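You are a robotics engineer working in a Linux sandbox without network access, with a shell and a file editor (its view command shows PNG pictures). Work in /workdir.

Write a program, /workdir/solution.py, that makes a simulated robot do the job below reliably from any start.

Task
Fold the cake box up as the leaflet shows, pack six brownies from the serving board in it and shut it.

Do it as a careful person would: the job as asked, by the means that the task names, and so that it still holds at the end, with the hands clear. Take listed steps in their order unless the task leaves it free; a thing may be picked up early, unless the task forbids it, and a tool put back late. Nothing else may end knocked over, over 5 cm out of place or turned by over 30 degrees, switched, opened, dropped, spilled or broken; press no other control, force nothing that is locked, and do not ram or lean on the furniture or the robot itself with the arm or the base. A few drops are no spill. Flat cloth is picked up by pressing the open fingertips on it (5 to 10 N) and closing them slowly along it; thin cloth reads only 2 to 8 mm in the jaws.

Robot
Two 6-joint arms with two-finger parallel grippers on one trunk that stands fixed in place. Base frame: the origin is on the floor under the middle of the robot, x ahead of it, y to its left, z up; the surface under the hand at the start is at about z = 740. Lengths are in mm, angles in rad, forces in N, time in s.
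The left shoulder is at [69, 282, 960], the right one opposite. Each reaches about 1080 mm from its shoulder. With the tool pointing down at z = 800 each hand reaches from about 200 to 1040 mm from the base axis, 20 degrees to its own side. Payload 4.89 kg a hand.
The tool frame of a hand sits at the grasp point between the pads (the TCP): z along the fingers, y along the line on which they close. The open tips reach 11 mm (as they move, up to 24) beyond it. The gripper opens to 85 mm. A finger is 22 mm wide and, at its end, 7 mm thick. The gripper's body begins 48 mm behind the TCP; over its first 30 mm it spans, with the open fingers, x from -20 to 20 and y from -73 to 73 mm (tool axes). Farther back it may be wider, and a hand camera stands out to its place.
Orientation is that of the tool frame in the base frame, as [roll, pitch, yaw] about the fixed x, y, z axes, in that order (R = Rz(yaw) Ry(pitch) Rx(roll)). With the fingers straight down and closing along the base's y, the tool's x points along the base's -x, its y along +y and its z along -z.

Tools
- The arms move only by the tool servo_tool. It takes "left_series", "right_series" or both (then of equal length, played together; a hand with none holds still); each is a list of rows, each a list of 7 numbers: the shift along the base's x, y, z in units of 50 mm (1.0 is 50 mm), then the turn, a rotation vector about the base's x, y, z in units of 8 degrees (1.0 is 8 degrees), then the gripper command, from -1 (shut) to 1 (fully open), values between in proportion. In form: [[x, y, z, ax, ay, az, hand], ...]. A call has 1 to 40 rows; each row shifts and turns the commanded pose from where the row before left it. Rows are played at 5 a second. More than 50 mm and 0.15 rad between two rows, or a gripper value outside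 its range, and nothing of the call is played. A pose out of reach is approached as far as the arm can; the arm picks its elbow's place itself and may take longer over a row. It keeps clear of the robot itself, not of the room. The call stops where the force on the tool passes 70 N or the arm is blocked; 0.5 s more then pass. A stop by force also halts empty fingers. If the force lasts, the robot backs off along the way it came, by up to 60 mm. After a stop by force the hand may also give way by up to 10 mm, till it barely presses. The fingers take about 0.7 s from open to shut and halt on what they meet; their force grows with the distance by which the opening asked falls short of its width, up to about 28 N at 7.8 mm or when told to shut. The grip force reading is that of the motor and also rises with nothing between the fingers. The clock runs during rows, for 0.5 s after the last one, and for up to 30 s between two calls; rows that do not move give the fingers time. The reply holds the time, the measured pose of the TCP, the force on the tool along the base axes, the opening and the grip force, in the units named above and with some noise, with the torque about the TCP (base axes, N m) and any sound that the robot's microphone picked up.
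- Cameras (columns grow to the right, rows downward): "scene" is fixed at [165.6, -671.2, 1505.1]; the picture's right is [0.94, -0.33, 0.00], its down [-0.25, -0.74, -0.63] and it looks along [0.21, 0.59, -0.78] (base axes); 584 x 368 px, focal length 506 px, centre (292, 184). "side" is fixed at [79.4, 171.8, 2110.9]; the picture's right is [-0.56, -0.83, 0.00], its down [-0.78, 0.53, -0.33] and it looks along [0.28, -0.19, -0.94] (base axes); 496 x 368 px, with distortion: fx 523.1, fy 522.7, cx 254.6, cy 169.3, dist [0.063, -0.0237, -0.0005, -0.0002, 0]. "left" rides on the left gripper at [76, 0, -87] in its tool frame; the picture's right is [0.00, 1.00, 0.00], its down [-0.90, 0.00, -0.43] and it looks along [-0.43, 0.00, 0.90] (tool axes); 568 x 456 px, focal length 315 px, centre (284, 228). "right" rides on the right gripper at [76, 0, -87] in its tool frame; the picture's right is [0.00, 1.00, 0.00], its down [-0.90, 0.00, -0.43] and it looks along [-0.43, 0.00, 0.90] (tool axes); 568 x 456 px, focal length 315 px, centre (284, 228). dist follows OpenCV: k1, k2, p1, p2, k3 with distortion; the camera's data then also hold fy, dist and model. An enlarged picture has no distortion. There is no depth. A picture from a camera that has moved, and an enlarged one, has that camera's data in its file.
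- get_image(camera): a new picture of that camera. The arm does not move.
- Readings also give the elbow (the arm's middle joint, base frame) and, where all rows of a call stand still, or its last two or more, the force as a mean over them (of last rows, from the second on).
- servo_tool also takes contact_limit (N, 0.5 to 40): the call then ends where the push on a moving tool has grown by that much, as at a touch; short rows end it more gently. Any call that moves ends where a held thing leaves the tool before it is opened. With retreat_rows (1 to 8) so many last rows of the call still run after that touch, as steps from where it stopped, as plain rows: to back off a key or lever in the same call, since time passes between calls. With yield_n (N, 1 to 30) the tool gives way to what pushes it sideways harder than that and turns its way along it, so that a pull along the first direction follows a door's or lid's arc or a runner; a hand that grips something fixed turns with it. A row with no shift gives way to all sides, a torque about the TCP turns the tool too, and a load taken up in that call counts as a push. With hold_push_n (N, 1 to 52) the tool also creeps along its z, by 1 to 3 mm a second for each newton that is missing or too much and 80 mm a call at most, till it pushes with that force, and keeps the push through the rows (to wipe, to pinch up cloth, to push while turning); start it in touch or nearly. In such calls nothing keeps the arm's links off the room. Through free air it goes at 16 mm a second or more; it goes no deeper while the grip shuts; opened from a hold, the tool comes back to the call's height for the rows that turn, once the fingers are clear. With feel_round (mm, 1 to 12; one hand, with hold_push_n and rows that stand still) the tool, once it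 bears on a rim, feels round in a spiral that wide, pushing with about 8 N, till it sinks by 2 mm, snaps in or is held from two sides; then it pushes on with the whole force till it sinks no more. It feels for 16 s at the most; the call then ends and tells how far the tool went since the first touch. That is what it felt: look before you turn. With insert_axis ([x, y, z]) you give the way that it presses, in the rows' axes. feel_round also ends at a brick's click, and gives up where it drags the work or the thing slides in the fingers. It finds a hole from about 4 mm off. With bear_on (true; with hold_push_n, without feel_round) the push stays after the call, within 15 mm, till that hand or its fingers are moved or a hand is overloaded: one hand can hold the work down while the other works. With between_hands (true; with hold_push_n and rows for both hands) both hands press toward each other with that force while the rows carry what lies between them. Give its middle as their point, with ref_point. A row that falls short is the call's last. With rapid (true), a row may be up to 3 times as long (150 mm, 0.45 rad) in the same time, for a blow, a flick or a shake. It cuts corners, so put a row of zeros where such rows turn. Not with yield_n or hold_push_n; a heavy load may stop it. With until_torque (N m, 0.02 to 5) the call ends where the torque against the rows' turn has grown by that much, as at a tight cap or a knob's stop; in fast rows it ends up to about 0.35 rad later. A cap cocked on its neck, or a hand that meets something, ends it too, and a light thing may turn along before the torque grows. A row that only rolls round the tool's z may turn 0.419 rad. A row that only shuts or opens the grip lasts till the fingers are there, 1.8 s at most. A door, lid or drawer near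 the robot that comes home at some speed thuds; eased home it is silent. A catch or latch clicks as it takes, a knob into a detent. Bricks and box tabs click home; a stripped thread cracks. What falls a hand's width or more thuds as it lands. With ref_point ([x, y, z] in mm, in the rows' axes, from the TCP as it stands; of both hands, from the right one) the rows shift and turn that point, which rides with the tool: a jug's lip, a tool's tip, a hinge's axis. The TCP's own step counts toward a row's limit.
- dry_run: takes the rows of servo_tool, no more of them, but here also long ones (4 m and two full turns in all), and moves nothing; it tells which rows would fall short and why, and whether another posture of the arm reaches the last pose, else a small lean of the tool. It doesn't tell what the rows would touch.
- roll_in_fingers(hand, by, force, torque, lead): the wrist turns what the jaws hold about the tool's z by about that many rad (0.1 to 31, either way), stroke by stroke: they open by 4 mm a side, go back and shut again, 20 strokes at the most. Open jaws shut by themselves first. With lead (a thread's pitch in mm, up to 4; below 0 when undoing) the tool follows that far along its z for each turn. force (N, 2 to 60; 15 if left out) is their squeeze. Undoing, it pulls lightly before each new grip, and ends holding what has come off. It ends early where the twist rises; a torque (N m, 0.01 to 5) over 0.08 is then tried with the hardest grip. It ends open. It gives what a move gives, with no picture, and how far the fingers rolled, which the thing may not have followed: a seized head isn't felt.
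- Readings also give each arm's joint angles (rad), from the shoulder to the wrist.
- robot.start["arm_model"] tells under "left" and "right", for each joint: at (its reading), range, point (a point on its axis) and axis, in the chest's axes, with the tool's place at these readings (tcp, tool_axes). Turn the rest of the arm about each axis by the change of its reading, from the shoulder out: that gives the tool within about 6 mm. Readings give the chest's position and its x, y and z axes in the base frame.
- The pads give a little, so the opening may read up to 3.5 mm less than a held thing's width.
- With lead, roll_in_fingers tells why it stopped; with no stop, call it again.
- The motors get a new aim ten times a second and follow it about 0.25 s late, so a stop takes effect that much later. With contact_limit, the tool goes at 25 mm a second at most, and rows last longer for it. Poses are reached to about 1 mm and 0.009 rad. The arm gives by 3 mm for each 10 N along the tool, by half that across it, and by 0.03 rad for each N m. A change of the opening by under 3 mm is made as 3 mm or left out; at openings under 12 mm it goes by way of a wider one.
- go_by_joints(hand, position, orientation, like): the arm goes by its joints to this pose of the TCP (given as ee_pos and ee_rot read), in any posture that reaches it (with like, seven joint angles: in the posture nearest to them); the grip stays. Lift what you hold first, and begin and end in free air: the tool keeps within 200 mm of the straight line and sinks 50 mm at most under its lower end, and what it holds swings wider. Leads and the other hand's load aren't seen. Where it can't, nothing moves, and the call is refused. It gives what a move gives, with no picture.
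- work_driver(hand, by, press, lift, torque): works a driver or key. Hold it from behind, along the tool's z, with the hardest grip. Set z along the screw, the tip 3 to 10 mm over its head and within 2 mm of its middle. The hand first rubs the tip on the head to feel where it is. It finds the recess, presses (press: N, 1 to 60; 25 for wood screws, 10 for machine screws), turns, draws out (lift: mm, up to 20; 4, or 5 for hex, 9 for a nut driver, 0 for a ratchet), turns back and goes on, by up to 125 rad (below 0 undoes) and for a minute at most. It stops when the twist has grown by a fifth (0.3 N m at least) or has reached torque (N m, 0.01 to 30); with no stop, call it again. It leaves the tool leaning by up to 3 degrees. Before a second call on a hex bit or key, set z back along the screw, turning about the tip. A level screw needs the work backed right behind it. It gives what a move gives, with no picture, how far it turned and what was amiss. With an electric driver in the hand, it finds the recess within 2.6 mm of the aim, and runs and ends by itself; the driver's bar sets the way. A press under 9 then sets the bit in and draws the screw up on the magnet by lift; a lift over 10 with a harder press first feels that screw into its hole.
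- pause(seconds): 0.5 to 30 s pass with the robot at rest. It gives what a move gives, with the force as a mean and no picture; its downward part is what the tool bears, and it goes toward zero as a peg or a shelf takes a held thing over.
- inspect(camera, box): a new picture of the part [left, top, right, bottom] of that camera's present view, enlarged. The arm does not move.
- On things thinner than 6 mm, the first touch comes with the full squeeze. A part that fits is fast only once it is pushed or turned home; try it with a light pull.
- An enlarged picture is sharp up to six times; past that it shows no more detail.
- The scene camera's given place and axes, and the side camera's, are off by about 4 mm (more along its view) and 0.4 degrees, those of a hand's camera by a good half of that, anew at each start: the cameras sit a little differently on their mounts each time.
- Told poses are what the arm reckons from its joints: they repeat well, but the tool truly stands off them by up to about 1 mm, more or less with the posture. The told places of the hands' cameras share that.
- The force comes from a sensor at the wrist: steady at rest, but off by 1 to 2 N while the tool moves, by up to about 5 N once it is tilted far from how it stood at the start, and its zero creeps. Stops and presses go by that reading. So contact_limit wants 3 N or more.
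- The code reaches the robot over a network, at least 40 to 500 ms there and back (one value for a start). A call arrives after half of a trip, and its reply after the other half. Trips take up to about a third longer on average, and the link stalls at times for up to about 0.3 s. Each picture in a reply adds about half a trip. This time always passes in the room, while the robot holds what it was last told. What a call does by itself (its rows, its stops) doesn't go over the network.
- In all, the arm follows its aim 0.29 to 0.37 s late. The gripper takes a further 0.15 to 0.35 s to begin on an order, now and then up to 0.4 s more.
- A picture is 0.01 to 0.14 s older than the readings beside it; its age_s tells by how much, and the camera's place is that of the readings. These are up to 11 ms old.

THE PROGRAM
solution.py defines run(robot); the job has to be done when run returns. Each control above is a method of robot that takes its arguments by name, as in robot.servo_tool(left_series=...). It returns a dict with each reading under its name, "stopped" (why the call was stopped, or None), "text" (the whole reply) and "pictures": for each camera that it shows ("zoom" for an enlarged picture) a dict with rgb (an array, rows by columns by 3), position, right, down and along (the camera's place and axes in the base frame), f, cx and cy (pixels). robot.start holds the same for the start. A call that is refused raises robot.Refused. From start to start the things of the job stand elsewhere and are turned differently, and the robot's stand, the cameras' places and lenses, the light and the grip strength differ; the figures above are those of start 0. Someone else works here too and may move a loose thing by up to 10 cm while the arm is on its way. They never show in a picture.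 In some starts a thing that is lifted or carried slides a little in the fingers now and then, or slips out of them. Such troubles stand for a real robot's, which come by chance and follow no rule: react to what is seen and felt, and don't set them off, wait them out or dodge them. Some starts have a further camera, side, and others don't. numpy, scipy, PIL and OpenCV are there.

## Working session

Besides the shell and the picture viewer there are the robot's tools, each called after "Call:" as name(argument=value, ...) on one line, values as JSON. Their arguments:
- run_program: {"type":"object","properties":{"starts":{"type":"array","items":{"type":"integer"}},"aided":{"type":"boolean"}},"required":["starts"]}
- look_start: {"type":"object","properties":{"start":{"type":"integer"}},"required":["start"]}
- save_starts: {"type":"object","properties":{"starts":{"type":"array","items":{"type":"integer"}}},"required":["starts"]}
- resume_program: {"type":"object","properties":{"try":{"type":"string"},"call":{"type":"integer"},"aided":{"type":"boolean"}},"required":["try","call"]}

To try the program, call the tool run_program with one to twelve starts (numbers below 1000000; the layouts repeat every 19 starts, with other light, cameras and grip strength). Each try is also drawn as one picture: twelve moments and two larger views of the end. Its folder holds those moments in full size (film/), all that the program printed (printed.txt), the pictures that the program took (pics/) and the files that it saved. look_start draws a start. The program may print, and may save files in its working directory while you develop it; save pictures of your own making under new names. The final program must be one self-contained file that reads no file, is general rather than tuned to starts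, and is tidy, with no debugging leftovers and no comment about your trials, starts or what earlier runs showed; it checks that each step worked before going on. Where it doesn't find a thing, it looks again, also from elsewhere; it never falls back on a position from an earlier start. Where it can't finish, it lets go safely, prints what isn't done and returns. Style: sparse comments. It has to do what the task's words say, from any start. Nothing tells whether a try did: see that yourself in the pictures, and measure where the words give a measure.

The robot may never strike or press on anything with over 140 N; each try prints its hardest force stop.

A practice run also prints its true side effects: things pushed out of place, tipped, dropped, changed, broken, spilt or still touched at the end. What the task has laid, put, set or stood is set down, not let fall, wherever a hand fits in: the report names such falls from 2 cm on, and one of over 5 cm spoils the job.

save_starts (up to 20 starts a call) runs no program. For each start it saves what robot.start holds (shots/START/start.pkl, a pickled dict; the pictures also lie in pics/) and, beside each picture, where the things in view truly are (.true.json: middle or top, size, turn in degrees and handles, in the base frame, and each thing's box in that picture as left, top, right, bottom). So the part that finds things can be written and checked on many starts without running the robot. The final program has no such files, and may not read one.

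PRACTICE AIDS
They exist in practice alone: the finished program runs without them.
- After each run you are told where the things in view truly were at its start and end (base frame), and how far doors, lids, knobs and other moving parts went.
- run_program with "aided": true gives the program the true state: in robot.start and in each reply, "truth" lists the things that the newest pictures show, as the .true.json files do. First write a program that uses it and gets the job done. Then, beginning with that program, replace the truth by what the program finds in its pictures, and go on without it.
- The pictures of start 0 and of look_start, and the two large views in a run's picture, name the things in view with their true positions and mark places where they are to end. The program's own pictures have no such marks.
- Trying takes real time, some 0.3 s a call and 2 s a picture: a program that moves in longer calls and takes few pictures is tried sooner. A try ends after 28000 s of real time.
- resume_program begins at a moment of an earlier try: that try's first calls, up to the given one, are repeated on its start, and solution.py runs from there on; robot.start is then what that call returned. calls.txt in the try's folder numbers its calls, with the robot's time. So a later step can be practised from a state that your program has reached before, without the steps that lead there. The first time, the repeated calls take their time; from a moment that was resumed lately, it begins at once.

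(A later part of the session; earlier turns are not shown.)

View /tmp/ends.png

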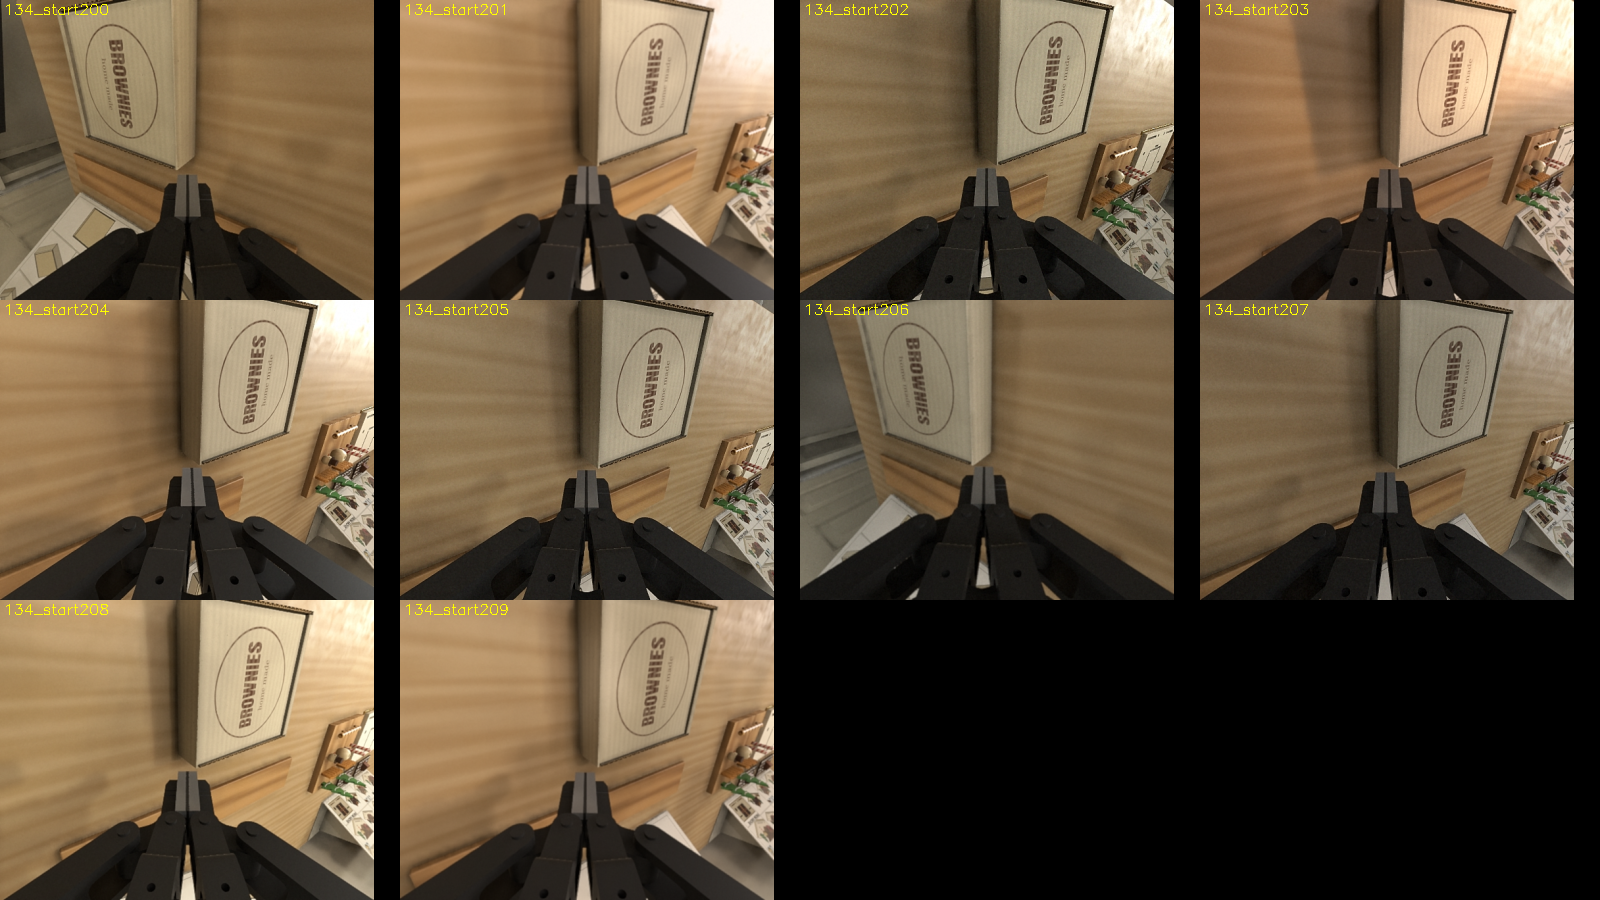

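Call:
run_program(starts=[210,211,212,213,214,215,216,217,218], aided=false)

```text
start 210: the program ran to its end; ended at 898 s after 353 calls; force stops 0; side effects: none; picture: runs/135_start210/film.png
truly, at the start (base frame, mm): cake box middle [567.0, 21.0, 742.0], turned -50.0 degrees; brownie middle [810.0, 8.0, 759.0], turned -135.0 degrees; cake box inside top [569.0, 22.0, 743.0], turned -50.0 degrees; brownie middle [623.0, -212.0, 759.0], turned -129.0 degrees; brownie middle [854.0, 64.0, 759.0], turned -128.0 degrees; brownie middle [713.0, -99.0, 759.0], turned -126.0 degrees; brownie middle [765.0, -49.0, 759.0], turned -130.0 degrees; brownie middle [668.0, -156.0, 759.0], turned -133.0 degrees; cake box left back ear middle [584.0, 166.0, 742.0], turned to 0.0 degrees (shut 90.0, open 0.0); cake box left lid wing middle [670.0, 225.0, 741.0], turned to 0.0 degrees (shut 90.0, open 0.0); cake box lid middle [727.0, 153.0, 741.0], turned to 0.1 degrees (shut 90.0, open 0.0); cake box back wall middle [649.0, 89.0, 742.0], turned to -0.1 degrees (shut 90.0, open 0.0); cake box left side middle [503.0, 99.0, 742.0], turned to -0.0 degrees (shut 90.0, open 0.0); cake box right front ear middle [549.0, -125.0, 742.0], turned to -0.0 degrees (shut 90.0, open 0.0); leaflet middle [820.0, -332.0, 873.0], turned -131.0 degrees; cake box lid flap middle [801.0, 215.0, 741.0], turned to 0.0 degrees (shut 90.0, open 0.0)
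truly, at the end (base frame, mm): cake box middle [595.0, 53.0, 741.0], turned -41.0 degrees; brownie middle [541.0, 63.0, 754.0], turned -132.0 degrees; cake box inside top [596.0, 55.0, 743.0], turned -41.0 degrees; brownie middle [576.0, 33.0, 754.0], turned -132.0 degrees; brownie middle [611.0, 2.0, 754.0], turned -132.0 degrees; brownie middle [582.0, 108.0, 754.0], turned -132.0 degrees; brownie middle [618.0, 77.0, 754.0], turned -131.0 degrees; brownie middle [716.0, -94.0, 759.0], turned -127.0 degrees; cake box right back ear middle [697.0, 78.0, 761.0], turned to 82.0 degrees (shut 90.0, open 0.0); cake box wall top middle [540.0, -9.0, 781.0], turned to 87.3 degrees (shut 90.0, open 0.0); cake box right side middle [656.0, -1.0, 761.0], turned to 88.7 degrees (shut 90.0, open 0.0); cake box right lid wing middle [774.0, 141.0, 818.0], turned to 93.4 degrees (shut 90.0, open 0.0); cake box left back ear middle [607.0, 158.0, 761.0], turned to 82.0 degrees (shut 90.0, open 0.0); cake box lid middle [721.0, 196.0, 804.0], turned to -0.7 degrees (shut 90.0, open 0.0); cake box back wall middle [663.0, 131.0, 752.0], turned to 31.5 degrees (shut 90.0, open 0.0); cake box left lid wing middle [660.0, 242.0, 818.0], turned to 93.3 degrees (shut 90.0, open 0.0)
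truly, parts that move: cake box left back ear turns from 90 (shut) to 0 (open) degrees: 0 at the start, -33.1 to 158.1 on the way, 82 at the end; cake box left lid wing turns from 90 (shut) to 0 (open) degrees: 0 at the start, 0 to 172 on the way, 93.3 at the end; cake box lid turns from 90 (shut) to 0 (open) degrees: 0.1 at the start, -0.7 to 0.9 on the way, -0.7 at the end; cake box back wall turns from 90 (shut) to 0 (open) degrees: -0.1 at the start, -0.1 to 89.6 on the way, 31.5 at the end; cake box left side turns from 90 (shut) to 0 (open) degrees: -0 at the start, -0 to 147.9 on the way, 88.7 at the end; cake box right front ear turns from 90 (shut) to 0 (open) degrees: -0 at the start, -52.7 to 156.5 on the way, 89.5 at the end; cake box lid flap turns from 90 (shut) to 0 (open) degrees: 0 at the start, 0 to 104.4 on the way, 54.7 at the end; cake box right side turns from 90 (shut) to 0 (open) degrees: -0 at the start, -0 to 153 on the way, 88.7 at the end
Stopped, as the right arm has no room for a move. Not done: packing the brownies, shutting the box.

start 211: the program ran to its end; ended at 950 s after 356 calls; force stops 0; side effects: none; picture: runs/135_start211/film.png
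truly, at the start (base frame, mm): cake box middle [568.0, 36.0, 741.0], turned 102.0 degrees; brownie middle [892.0, 58.0, 759.0], turned -134.0 degrees; cake box inside top [566.0, 36.0, 743.0], turned 102.0 degrees; brownie middle [791.0, -45.0, 759.0], turned -136.0 degrees; brownie middle [842.0, 7.0, 759.0], turned -141.0 degrees; brownie middle [734.0, -89.0, 759.0], turned -132.0 degrees; brownie middle [632.0, -191.0, 759.0], turned -135.0 degrees; brownie middle [683.0, -140.0, 759.0], turned -139.0 degrees; cake box right side middle [547.0, 136.0, 741.0], turned to 0.0 degrees (shut 90.0, open 0.0); cake box right front ear middle [652.0, 157.0, 741.0], turned to 0.0 degrees (shut 90.0, open 0.0); cake box right back ear middle [444.0, 114.0, 741.0], turned to 0.0 degrees (shut 90.0, open 0.0); cake box left back ear middle [485.0, -84.0, 741.0], turned to 0.0 degrees (shut 90.0, open 0.0); cake box left side middle [588.0, -63.0, 741.0], turned to 0.0 degrees (shut 90.0, open 0.0); cake box front wall middle [672.0, 58.0, 741.0], turned to -0.0 degrees (shut 90.0, open 0.0); cake box wall top middle [694.0, 63.0, 741.0], turned to -0.0 degrees (shut 90.0, open 0.0); cake box inner wall middle [716.0, 67.0, 741.0], turned to -0.0 degrees (shut 90.0, open 0.0)
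truly, at the end (base frame, mm): cake box middle [656.0, 99.0, 741.0], turned 134.0 degrees; brownie middle [645.0, 152.0, 754.0], turned -136.0 degrees; cake box inside top [655.0, 97.0, 743.0], turned 134.0 degrees; brownie middle [678.0, 117.0, 754.0], turned -136.0 degrees; brownie middle [709.0, 85.0, 754.0], turned -136.0 degrees; brownie middle [601.0, 108.0, 754.0], turned -136.0 degrees; brownie middle [633.0, 75.0, 754.0], turned -136.0 degrees; brownie middle [665.0, 43.0, 754.0], turned -136.0 degrees
truly, parts that move: cake box right side turns from 90 (shut) to 0 (open) degrees: 0 at the start, 0 to 155.2 on the way, 89.1 at the end; cake box right front ear turns from 90 (shut) to 0 (open) degrees: 0 at the start, -60.9 to 157.3 on the way, 89.5 at the end; cake box right back ear turns from 90 (shut) to 0 (open) degrees: 0 at the start, -60.9 to 154.6 on the way, 89.5 at the end; cake box left back ear turns from 90 (shut) to 0 (open) degrees: 0 at the start, -28 to 152.8 on the way, 89.5 at the end; cake box left side turns from 90 (shut) to 0 (open) degrees: 0 at the start, 0 to 146.6 on the way, 89.1 at the end; cake box front wall turns from 90 (shut) to 0 (open) degrees: -0 at the start, -0.1 to 90.9 on the way, 89.3 at the end; cake box wall top turns from 90 (shut) to 0 (open) degrees: -0 at the start, -0 to 103.2 on the way, 82.5 at the end; cake box inner wall turns from 90 (shut) to 0 (open) degrees: -0 at the start, -2.2 to 109.9 on the way, 96.4 at the end
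The box is folded, packed with six brownies and shut.

start 212: the program ran to its end; ended at 971 s after 353 calls; force stops 0; side effects: none; picture: runs/135_start212/film.png
truly, at the start (base frame, mm): cake box middle [659.0, 134.0, 741.0], turned 113.0 degrees; brownie middle [728.0, -92.0, 759.0], turned -136.0 degrees; cake box inside top [658.0, 133.0, 743.0], turned 113.0 degrees; brownie middle [671.0, -136.0, 759.0], turned -132.0 degrees; brownie middle [779.0, -40.0, 759.0], turned -141.0 degrees; brownie middle [569.0, -238.0, 759.0], turned -135.0 degrees; brownie middle [620.0, -187.0, 759.0], turned -139.0 degrees; brownie middle [830.0, 11.0, 759.0], turned -134.0 degrees; leaflet middle [879.0, -260.0, 873.0], turned -141.0 degrees; cake box right side middle [620.0, 227.0, 741.0], turned to 0.0 degrees (shut 90.0, open 0.0); cake box right back ear middle [523.0, 186.0, 741.0], turned to 0.0 degrees (shut 90.0, open 0.0); serving board middle [701.0, -115.0, 744.0], turned -137.0 degrees; cake box back wall middle [562.0, 93.0, 741.0], turned to -0.0 degrees (shut 90.0, open 0.0); cake box right front ear middle [719.0, 269.0, 741.0], turned to 0.0 degrees (shut 90.0, open 0.0); cake box right lid wing middle [430.0, 137.0, 741.0], turned to 0.0 degrees (shut 90.0, open 0.0); cake box front wall middle [757.0, 175.0, 741.0], turned to -0.0 degrees (shut 90.0, open 0.0)
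truly, at the end (base frame, mm): cake box middle [648.0, 108.0, 741.0], turned 135.0 degrees; brownie middle [637.0, 162.0, 754.0], turned -135.0 degrees; cake box inside top [647.0, 106.0, 743.0], turned 135.0 degrees; brownie middle [670.0, 129.0, 754.0], turned -136.0 degrees; brownie middle [703.0, 96.0, 754.0], turned -135.0 degrees; brownie middle [593.0, 118.0, 754.0], turned -135.0 degrees; brownie middle [626.0, 86.0, 754.0], turned -136.0 degrees; brownie middle [659.0, 52.0, 754.0], turned -135.0 degrees; cake box right side middle [591.0, 165.0, 761.0], turned to 89.3 degrees (shut 90.0, open 0.0)
truly, parts that move: cake box right side turns from 90 (shut) to 0 (open) degrees: 0 at the start, 0 to 153.3 on the way, 89.3 at the end; cake box right back ear turns from 90 (shut) to 0 (open) degrees: 0 at the start, -54.3 to 157.5 on the way, 89.2 at the end; cake box back wall turns from 90 (shut) to 0 (open) degrees: -0 at the start, -0.1 to 90.6 on the way, 86.8 at the end; cake box right front ear turns from 90 (shut) to 0 (open) degrees: 0 at the start, -54.4 to 156.8 on the way, 89.5 at the end; cake box right lid wing turns from 90 (shut) to 0 (open) degrees: 0 at the start, 0 to 172 on the way, 92.8 at the end; cake box front wall turns from 90 (shut) to 0 (open) degrees: -0 at the start, -0 to 91 on the way, 89.2 at the end; cake box lid turns from 90 (shut) to 0 (open) degrees: 0 at the start, -0.6 to 94.3 on the way, 94.3 at the end; cake box left back ear turns from 90 (shut) to 0 (open) degrees: 0 at the start, -28.7 to 154.9 on the way, 89.2 at the end
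The box is folded, packed with six brownies and shut.

start 213: the program ran to its end; ended at 984 s after 370 calls; force stops 0; side effects: none; picture: runs/135_start213/film.png
truly, at the start (base frame, mm): cake box middle [506.0, -78.0, 741.0], turned 174.0 degrees; brownie middle [724.0, 91.0, 759.0], turned -87.0 degrees; cake box inside top [506.0, -79.0, 743.0], turned 174.0 degrees; brownie middle [760.0, -195.0, 759.0], turned -81.0 degrees; brownie middle [735.0, 20.0, 759.0], turned -82.0 degrees; brownie middle [713.0, 162.0, 759.0], turned -80.0 degrees; brownie middle [738.0, -52.0, 759.0], turned -78.0 degrees; brownie middle [749.0, -124.0, 759.0], turned -85.0 degrees; snowman head middle [753.0, 413.0, 767.0], turned -90.0 degrees; snowman body middle [753.0, 463.0, 766.0], turned -90.0 degrees; fence panel middle [805.0, 438.0, 766.0], turned -90.0 degrees; fir tree middle [849.0, 438.0, 790.0], turned -90.0 degrees; wafer roll middle [695.0, 485.0, 762.0], turned 0.0 degrees; candy stick middle [753.0, 511.0, 776.0], turned -90.0 degrees; slotted rack middle [765.0, 485.0, 750.0], turned -90.0 degrees; cake box left lid wing middle [577.0, -295.0, 741.0], turned to 0.0 degrees (shut 90.0, open 0.0)
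truly, at the end (base frame, mm): cake box middle [543.0, -27.0, 741.0], turned -172.0 degrees; brownie middle [494.0, -6.0, 754.0], turned -82.0 degrees; cake box inside top [544.0, -29.0, 743.0], turned -172.0 degrees; brownie middle [539.0, 1.0, 754.0], turned -82.0 degrees; brownie middle [586.0, 8.0, 754.0], turned -82.0 degrees; brownie middle [502.0, -64.0, 754.0], turned -82.0 degrees; brownie middle [548.0, -57.0, 754.0], turned -82.0 degrees; brownie middle [593.0, -50.0, 754.0], turned -82.0 degrees; wafer roll middle [695.0, 485.0, 762.0], turned 0.0 degrees; cake box right back ear middle [496.0, -118.0, 761.0], turned to 89.2 degrees (shut 90.0, open 0.0); snowman head middle [753.0, 413.0, 767.0], turned -90.0 degrees; cake box back wall middle [556.0, -114.0, 761.0], turned to 86.8 degrees (shut 90.0, open 0.0); cake box wall top middle [532.0, 56.0, 780.0], turned to 91.4 degrees (shut 90.0, open 0.0); snowman body middle [753.0, 463.0, 766.0], turned -90.0 degrees; cake box front wall middle [531.0, 59.0, 761.0], turned to 89.2 degrees (shut 90.0, open 0.0); candy stick middle [753.0, 511.0, 776.0], turned -90.0 degrees
truly, parts that move: cake box left lid wing turns from 90 (shut) to 0 (open) degrees: 0 at the start, 0 to 172 on the way, 93 at the end; cake box left back ear turns from 90 (shut) to 0 (open) degrees: 0 at the start, -28.2 to 154.1 on the way, 89.2 at the end; cake box lid turns from 90 (shut) to 0 (open) degrees: 0 at the start, -0.6 to 94.1 on the way, 94.1 at the end; cake box back wall turns from 90 (shut) to 0 (open) degrees: -0 at the start, -0.2 to 90.6 on the way, 86.8 at the end; cake box lid flap turns from 90 (shut) to 0 (open) degrees: 0 at the start, 0 to 105.4 on the way, 85.2 at the end; cake box left side turns from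 90 (shut) to 0 (open) degrees: 0 at the start, 0 to 146.7 on the way, 89.1 at the end; cake box right lid wing turns from 90 (shut) to 0 (open) degrees: 0 at the start, 0 to 172 on the way, 93 at the end; cake box right back ear turns from 90 (shut) to 0 (open) degrees: 0 at the start, -45.6 to 158.8 on the way, 89.2 at the end
The box is folded, packed with six brownies and shut.

start 214: the program ran to its end; ended at 763 s after 306 calls; force stops 0; side effects: none; picture: runs/135_start214/film.png
truly, at the start (base frame, mm): cake box middle [694.0, 187.0, 741.0], turned 137.0 degrees; brownie middle [669.0, -123.0, 759.0], turned -137.0 degrees; cake box inside top [693.0, 186.0, 743.0], turned 137.0 degrees; brownie middle [821.0, 31.0, 759.0], turned -139.0 degrees; brownie middle [869.0, 84.0, 759.0], turned -132.0 degrees; brownie middle [620.0, -176.0, 759.0], turned -133.0 degrees; brownie middle [717.0, -69.0, 759.0], turned -130.0 degrees; brownie middle [772.0, -22.0, 759.0], turned -134.0 degrees; cake box right front ear middle [692.0, 335.0, 741.0], turned to 0.0 degrees (shut 90.0, open 0.0); cake box lid flap middle [489.0, -37.0, 741.0], turned to 0.0 degrees (shut 90.0, open 0.0); cake box right side middle [619.0, 256.0, 741.0], turned to 0.0 degrees (shut 90.0, open 0.0); cake box front wall middle [766.0, 266.0, 741.0], turned to -0.0 degrees (shut 90.0, open 0.0); cake box wall top middle [781.0, 283.0, 741.0], turned to 0.0 degrees (shut 90.0, open 0.0); cake box left lid wing middle [620.0, -29.0, 741.0], turned to 0.0 degrees (shut 90.0, open 0.0); cake box inner wall middle [796.0, 299.0, 741.0], turned to 0.0 degrees (shut 90.0, open 0.0); cake box lid middle [554.0, 35.0, 741.0], turned to 0.0 degrees (shut 90.0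, open 0.0)
truly, at the end (base frame, mm): cake box middle [351.0, 414.0, 59.0], turned -37.0 degrees; brownie middle [870.0, 85.0, 759.0], turned -131.0 degrees; cake box inside top [350.0, 413.0, 58.0], turned -37.0 degrees; brownie middle [821.0, 32.0, 759.0], turned -139.0 degrees; brownie middle [772.0, -22.0, 759.0], turned -134.0 degrees; brownie middle [620.0, -176.0, 759.0], turned -133.0 degrees; brownie middle [717.0, -69.0, 759.0], turned -130.0 degrees; brownie middle [669.0, -123.0, 759.0], turned -137.0 degrees; serving board middle [746.0, -47.0, 744.0], turned -135.0 degrees
truly, parts that move: cake box right front ear turns from 90 (shut) to 0 (open) degrees: 0 at the start, -34.8 to 159.2 on the way, 89.5 at the end; cake box lid flap turns from 90 (shut) to 0 (open) degrees: 0 at the start, 0 to 91.6 on the way, 47.4 at the end; cake box right side turns from 90 (shut) to 0 (open) degrees: 0 at the start, 0 to 148.3 on the way, 88.2 at the end; cake box front wall turns from 90 (shut) to 0 (open) degrees: -0 at the start, -0.1 to 90.6 on the way, 89.3 at the end; cake box wall top turns from 90 (shut) to 0 (open) degrees: 0 at the start, 0 to 101 on the way, 78.7 at the end; cake box left lid wing turns from 90 (shut) to 0 (open) degrees: 0 at the start, 0 to 172 on the way, 92.8 at the end; cake box inner wall turns from 90 (shut) to 0 (open) degrees: 0 at the start, -2.2 to 107.5 on the way, 100 at the end; cake box lid turns from 90 (shut) to 0 (open) degrees: 0 at the start, -1 to 0.9 on the way, -1 at the end
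Stopped, as the box is not to be seen. Not done: packing the brownies, shutting the box.

start 215: the program ran to its end; ended at 1040 s after 400 calls; force stops 0; side effects: none; picture: runs/135_start215/film.png
truly, at the start (base frame, mm): cake box middle [414.0, 48.0, 741.0], turned 153.0 degrees; brownie middle [651.0, 30.0, 759.0], turned -86.0 degrees; cake box inside top [413.0, 46.0, 743.0], turned 153.0 degrees; brownie middle [644.0, 102.0, 759.0], turned -91.0 degrees; brownie middle [649.0, -42.0, 759.0], turned -82.0 degrees; brownie middle [636.0, 173.0, 759.0], turned -84.0 degrees; brownie middle [656.0, -114.0, 759.0], turned -89.0 degrees; brownie middle [664.0, -186.0, 759.0], turned -85.0 degrees; cake box left back ear middle [457.0, -92.0, 741.0], turned to 0.0 degrees (shut 90.0, open 0.0); cake box left lid wing middle [402.0, -181.0, 741.0], turned to 0.0 degrees (shut 90.0, open 0.0); serving board middle [652.0, -6.0, 744.0], turned -87.0 degrees; snowman head middle [653.0, 413.0, 767.0], turned -90.0 degrees; cake box left side middle [505.0, 3.0, 741.0], turned to 0.0 degrees (shut 90.0, open 0.0); leaflet middle [850.0, -49.0, 873.0], turned -92.0 degrees; cake box inner wall middle [482.0, 183.0, 741.0], turned to 0.0 degrees (shut 90.0, open 0.0); snowman body middle [653.0, 463.0, 766.0], turned -90.0 degrees
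truly, at the end (base frame, mm): cake box middle [458.0, -6.0, 741.0], turned -175.0 degrees; brownie middle [409.0, 18.0, 754.0], turned -85.0 degrees; cake box inside top [459.0, -8.0, 743.0], turned -175.0 degrees; brownie middle [457.0, 23.0, 754.0], turned -85.0 degrees; brownie middle [502.0, 26.0, 754.0], turned -85.0 degrees; brownie middle [416.0, -42.0, 754.0], turned -85.0 degrees; brownie middle [461.0, -38.0, 754.0], turned -85.0 degrees; brownie middle [508.0, -34.0, 754.0], turned -85.0 degrees; snowman head middle [653.0, 413.0, 767.0], turned -90.0 degrees; wafer roll middle [595.0, 485.0, 762.0], turned 0.0 degrees; snowman body middle [653.0, 463.0, 766.0], turned -90.0 degrees; cake box wall top middle [451.0, 77.0, 780.0], turned to 92.3 degrees (shut 90.0, open 0.0); candy stick middle [653.0, 511.0, 776.0], turned -90.0 degrees; cake box back wall middle [466.0, -94.0, 761.0], turned to 86.8 degrees (shut 90.0, open 0.0); cake box right back ear middle [406.0, -95.0, 761.0], turned to 89.2 degrees (shut 90.0, open 0.0); cake box front wall middle [451.0, 80.0, 761.0], turned to 89.2 degrees (shut 90.0, open 0.0)
truly, parts that move: cake box left back ear turns from 90 (shut) to 0 (open) degrees: 0 at the start, -37.3 to 155.7 on the way, 89.2 at the end; cake box left lid wing turns from 90 (shut) to 0 (open) degrees: 0 at the start, 0 to 172 on the way, 93 at the end; cake box left side turns from 90 (shut) to 0 (open) degrees: 0 at the start, 0 to 148.9 on the way, 89.3 at the end; cake box inner wall turns from 90 (shut) to 0 (open) degrees: 0 at the start, -1.4 to 108.1 on the way, 86.7 at the end; cake box lid turns from 90 (shut) to 0 (open) degrees: 0 at the start, -0.6 to 93.9 on the way, 93.9 at the end; cake box back wall turns from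 90 (shut) to 0 (open) degrees: -0 at the start, -0.1 to 90.6 on the way, 86.8 at the end; cake box lid flap turns from 90 (shut) to 0 (open) degrees: 0 at the start, 0 to 103.1 on the way, 85.4 at the end; cake box wall top turns from 90 (shut) to 0 (open) degrees: 0 at the start, 0 to 107.5 on the way, 92.3 at the end
The box is folded, packed with six brownies and shut.

start 216: the program ran to its end; ended at 1008 s after 370 calls; force stops 0; side effects: none; picture: runs/135_start216/film.png
truly, at the start (base frame, mm): cake box middle [604.0, 63.0, 742.0], turned -51.0 degrees; brownie middle [644.0, -217.0, 759.0], turned -133.0 degrees; cake box inside top [606.0, 64.0, 743.0], turned -51.0 degrees; brownie middle [599.0, -274.0, 759.0], turned -129.0 degrees; brownie middle [740.0, -110.0, 759.0], turned -130.0 degrees; brownie middle [830.0, 3.0, 759.0], turned -128.0 degrees; brownie middle [785.0, -54.0, 759.0], turned -135.0 degrees; brownie middle [689.0, -161.0, 759.0], turned -126.0 degrees; cake box left back ear middle [622.0, 208.0, 742.0], turned to 0.0 degrees (shut 90.0, open 0.0); cake box left lid wing middle [709.0, 267.0, 741.0], turned to 0.0 degrees (shut 90.0, open 0.0); cake box back wall middle [687.0, 130.0, 742.0], turned to -0.1 degrees (shut 90.0, open 0.0); leaflet middle [821.0, -295.0, 873.0], turned -137.0 degrees; cake box left side middle [540.0, 141.0, 742.0], turned to -0.0 degrees (shut 90.0, open 0.0); cake box lid middle [765.0, 194.0, 741.0], turned to 0.1 degrees (shut 90.0, open 0.0); cake box right back ear middle [750.0, 52.0, 742.0], turned to 0.0 degrees (shut 90.0, open 0.0); cake box lid flap middle [839.0, 255.0, 741.0], turned to 0.0 degrees (shut 90.0, open 0.0)
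truly, at the end (base frame, mm): cake box middle [566.0, -10.0, 741.0], turned -42.0 degrees; brownie middle [511.0, -1.0, 754.0], turned -132.0 degrees; cake box inside top [567.0, -8.0, 743.0], turned -42.0 degrees; brownie middle [546.0, -31.0, 754.0], turned -132.0 degrees; brownie middle [580.0, -61.0, 754.0], turned -132.0 degrees; brownie middle [552.0, 45.0, 754.0], turned -132.0 degrees; brownie middle [586.0, 14.0, 754.0], turned -132.0 degrees; brownie middle [620.0, -18.0, 754.0], turned -133.0 degrees; cake box right front ear middle [552.0, -110.0, 761.0], turned to 89.5 degrees (shut 90.0, open 0.0); cake box wall top middle [510.0, -72.0, 780.0], turned to 92.8 degrees (shut 90.0, open 0.0); cake box left back ear middle [578.0, 92.0, 761.0], turned to 89.2 degrees (shut 90.0, open 0.0); cake box front wall middle [507.0, -74.0, 761.0], turned to 89.2 degrees (shut 90.0, open 0.0); leaflet middle [821.0, -295.0, 873.0], turned -137.0 degrees; cake box inner wall middle [512.0, -69.0, 761.0], turned to 86.1 degrees (shut 90.0, open 0.0); cake box lid flap middle [515.0, -65.0, 762.0], turned to 85.1 degrees (shut 90.0, open 0.0)
truly, parts that move: cake box left back ear turns from 90 (shut) to 0 (open) degrees: 0 at the start, -33.3 to 159.1 on the way, 89.2 at the end; cake box left lid wing turns from 90 (shut) to 0 (open) degrees: 0 at the start, 0 to 172 on the way, 93.1 at the end; cake box back wall turns from 90 (shut) to 0 (open) degrees: -0.1 at the start, -0.2 to 90.6 on the way, 86.8 at the end; cake box left side turns from 90 (shut) to 0 (open) degrees: -0 at the start, -0 to 147.9 on the way, 89.5 at the end; cake box lid turns from 90 (shut) to 0 (open) degrees: 0.1 at the start, -0.6 to 94.3 on the way, 94.3 at the end; cake box right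 back ear turns from 90 (shut) to 0 (open) degrees: 0 at the start, -67.7 to 156.8 on the way, 89.2 at the end; cake box lid flap turns from 90 (shut) to 0 (open) degrees: 0 at the start, 0 to 106.9 on the way, 85.1 at the end; cake box left front ear turns from 90 (shut) to 0 (open) degrees: -0 at the start, -33.4 to 157.1 on the way, 89.5 at the end
The box is folded, packed with six brownies and shut.

start 217: the program ran to its end; ended at 1024 s after 354 calls; force stops 0; side effects: none; picture: runs/135_start217/film.png
truly, at the start (base frame, mm): cake box middle [618.0, 30.0, 741.0], turned 125.0 degrees; brownie middle [895.0, 16.0, 759.0], turned -133.0 degrees; cake box inside top [616.0, 29.0, 743.0], turned 125.0 degrees; brownie middle [845.0, -36.0, 759.0], turned -140.0 degrees; brownie middle [739.0, -134.0, 759.0], turned -131.0 degrees; brownie middle [639.0, -238.0, 759.0], turned -134.0 degrees; brownie middle [795.0, -88.0, 759.0], turned -135.0 degrees; brownie middle [689.0, -186.0, 759.0], turned -138.0 degrees; cake box right front ear middle [649.0, 174.0, 741.0], turned to 0.0 degrees (shut 90.0, open 0.0); cake box front wall middle [705.0, 90.0, 741.0], turned to -0.0 degrees (shut 90.0, open 0.0); cake box wall top middle [724.0, 103.0, 741.0], turned to 0.0 degrees (shut 90.0, open 0.0); cake box inner wall middle [742.0, 116.0, 741.0], turned to 0.0 degrees (shut 90.0, open 0.0); cake box right side middle [560.0, 113.0, 741.0], turned to 0.0 degrees (shut 90.0, open 0.0); cake box left front ear middle [763.0, 7.0, 741.0], turned to 0.0 degrees (shut 90.0, open 0.0); cake box left side middle [675.0, -54.0, 741.0], turned to 0.0 degrees (shut 90.0, open 0.0); cake box right back ear middle [473.0, 53.0, 741.0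], turned to 0.0 degrees (shut 90.0, open 0.0)
truly, at the end (base frame, mm): cake box middle [683.0, 81.0, 741.0], turned 136.0 degrees; brownie middle [671.0, 133.0, 754.0], turned -134.0 degrees; cake box inside top [682.0, 80.0, 743.0], turned 136.0 degrees; brownie middle [703.0, 101.0, 754.0], turned -134.0 degrees; brownie middle [736.0, 70.0, 754.0], turned -134.0 degrees; brownie middle [628.0, 90.0, 754.0], turned -134.0 degrees; brownie middle [661.0, 57.0, 754.0], turned -134.0 degrees; brownie middle [694.0, 26.0, 754.0], turned -134.0 degrees
truly, parts that move: cake box right front ear turns from 90 (shut) to 0 (open) degrees: 0 at the start, -42 to 155.8 on the way, 89.5 at the end; cake box front wall turns from 90 (shut) to 0 (open) degrees: -0 at the start, -0 to 91.9 on the way, 89.2 at the end; cake box wall top turns from 90 (shut) to 0 (open) degrees: 0 at the start, 0 to 105.4 on the way, 91.8 at the end; cake box inner wall turns from 90 (shut) to 0 (open) degrees: 0 at the start, -2 to 112.2 on the way, 87.2 at the end; cake box right side turns from 90 (shut) to 0 (open) degrees: 0 at the start, 0 to 150 on the way, 89.2 at the end; cake box left front ear turns from 90 (shut) to 0 (open) degrees: 0 at the start, -24.6 to 156.6 on the way, 89.5 at the end; cake box left side turns from 90 (shut) to 0 (open) degrees: 0 at the start, 0 to 145 on the way, 89.2 at the end; cake box right back ear turns from 90 (shut) to 0 (open) degrees: 0 at the start, -42 to 158.2 on the way, 89.2 at the end
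The box is folded, packed with six brownies and shut.

start 218: the program ran to its end; ended at 984 s after 358 calls; force stops 0; side effects: none; picture: runs/135_start218/film.png
truly, at the start (base frame, mm): cake box middle [500.0, 1.0, 741.0], turned 141.0 degrees; brownie middle [531.0, -290.0, 759.0], turned -136.0 degrees; cake box inside top [499.0, 0.0, 743.0], turned 141.0 degrees; brownie middle [692.0, -147.0, 759.0], turned -137.0 degrees; brownie middle [583.0, -240.0, 759.0], turned -140.0 degrees; brownie middle [796.0, -47.0, 759.0], turned -135.0 degrees; brownie middle [744.0, -97.0, 759.0], turned -142.0 degrees; brownie middle [634.0, -190.0, 759.0], turned -133.0 degrees; cake box inner wall middle [596.0, 119.0, 741.0], turned to 0.0 degrees (shut 90.0, open 0.0); cake box wall top middle [582.0, 101.0, 741.0], turned to 0.0 degrees (shut 90.0, open 0.0); leaflet middle [807.0, -335.0, 873.0], turned -140.0 degrees; cake box front wall middle [568.0, 84.0, 741.0], turned to -0.0 degrees (shut 90.0, open 0.0); cake box left front ear middle [646.0, 21.0, 741.0], turned to 0.0 degrees (shut 90.0, open 0.0); cake box right front ear middle [490.0, 149.0, 741.0], turned to 0.0 degrees (shut 90.0, open 0.0); cake box left side middle [579.0, -63.0, 741.0], turned to 0.0 degrees (shut 90.0, open 0.0); cake box right side middle [422.0, 66.0, 741.0], turned to 0.0 degrees (shut 90.0, open 0.0)
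truly, at the end (base frame, mm): cake box middle [664.0, 97.0, 741.0], turned 134.0 degrees; brownie middle [651.0, 149.0, 754.0], turned -136.0 degrees; cake box inside top [663.0, 95.0, 743.0], turned 134.0 degrees; brownie middle [687.0, 119.0, 754.0], turned -135.0 degrees; brownie middle [719.0, 84.0, 754.0], turned -136.0 degrees; brownie middle [611.0, 109.0, 754.0], turned -136.0 degrees; brownie middle [642.0, 76.0, 754.0], turned -136.0 degrees; brownie middle [673.0, 42.0, 754.0], turned -136.0 degrees; leaflet middle [807.0, -335.0, 873.0], turned -140.0 degrees; serving board middle [665.0, -170.0, 744.0], turned -138.0 degrees
truly, parts that move: cake box inner wall turns from 90 (shut) to 0 (open) degrees: 0 at the start, -2.2 to 110 on the way, 93.1 at the end; cake box wall top turns from 90 (shut) to 0 (open) degrees: 0 at the start, 0 to 109.1 on the way, 85.8 at the end; cake box front wall turns from 90 (shut) to 0 (open) degrees: -0 at the start, -0 to 91.1 on the way, 89.2 at the end; cake box left front ear turns from 90 (shut) to 0 (open) degrees: 0 at the start, -26.7 to 159.1 on the way, 89.5 at the end; cake box right front ear turns from 90 (shut) to 0 (open) degrees: 0 at the start, -58.4 to 157.6 on the way, 89.5 at the end; cake box left side turns from 90 (shut) to 0 (open) degrees: 0 at the start, 0 to 145.8 on the way, 89.2 at the end; cake box right side turns from 90 (shut) to 0 (open) degrees: 0 at the start, 0 to 154.6 on the way, 89.2 at the end; cake box left lid wing turns from 90 (shut) to 0 (open) degrees: 0 at the start, 0 to 172 on the way, 93.1 at the end
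The box is folded, packed with six brownies and shut.
```

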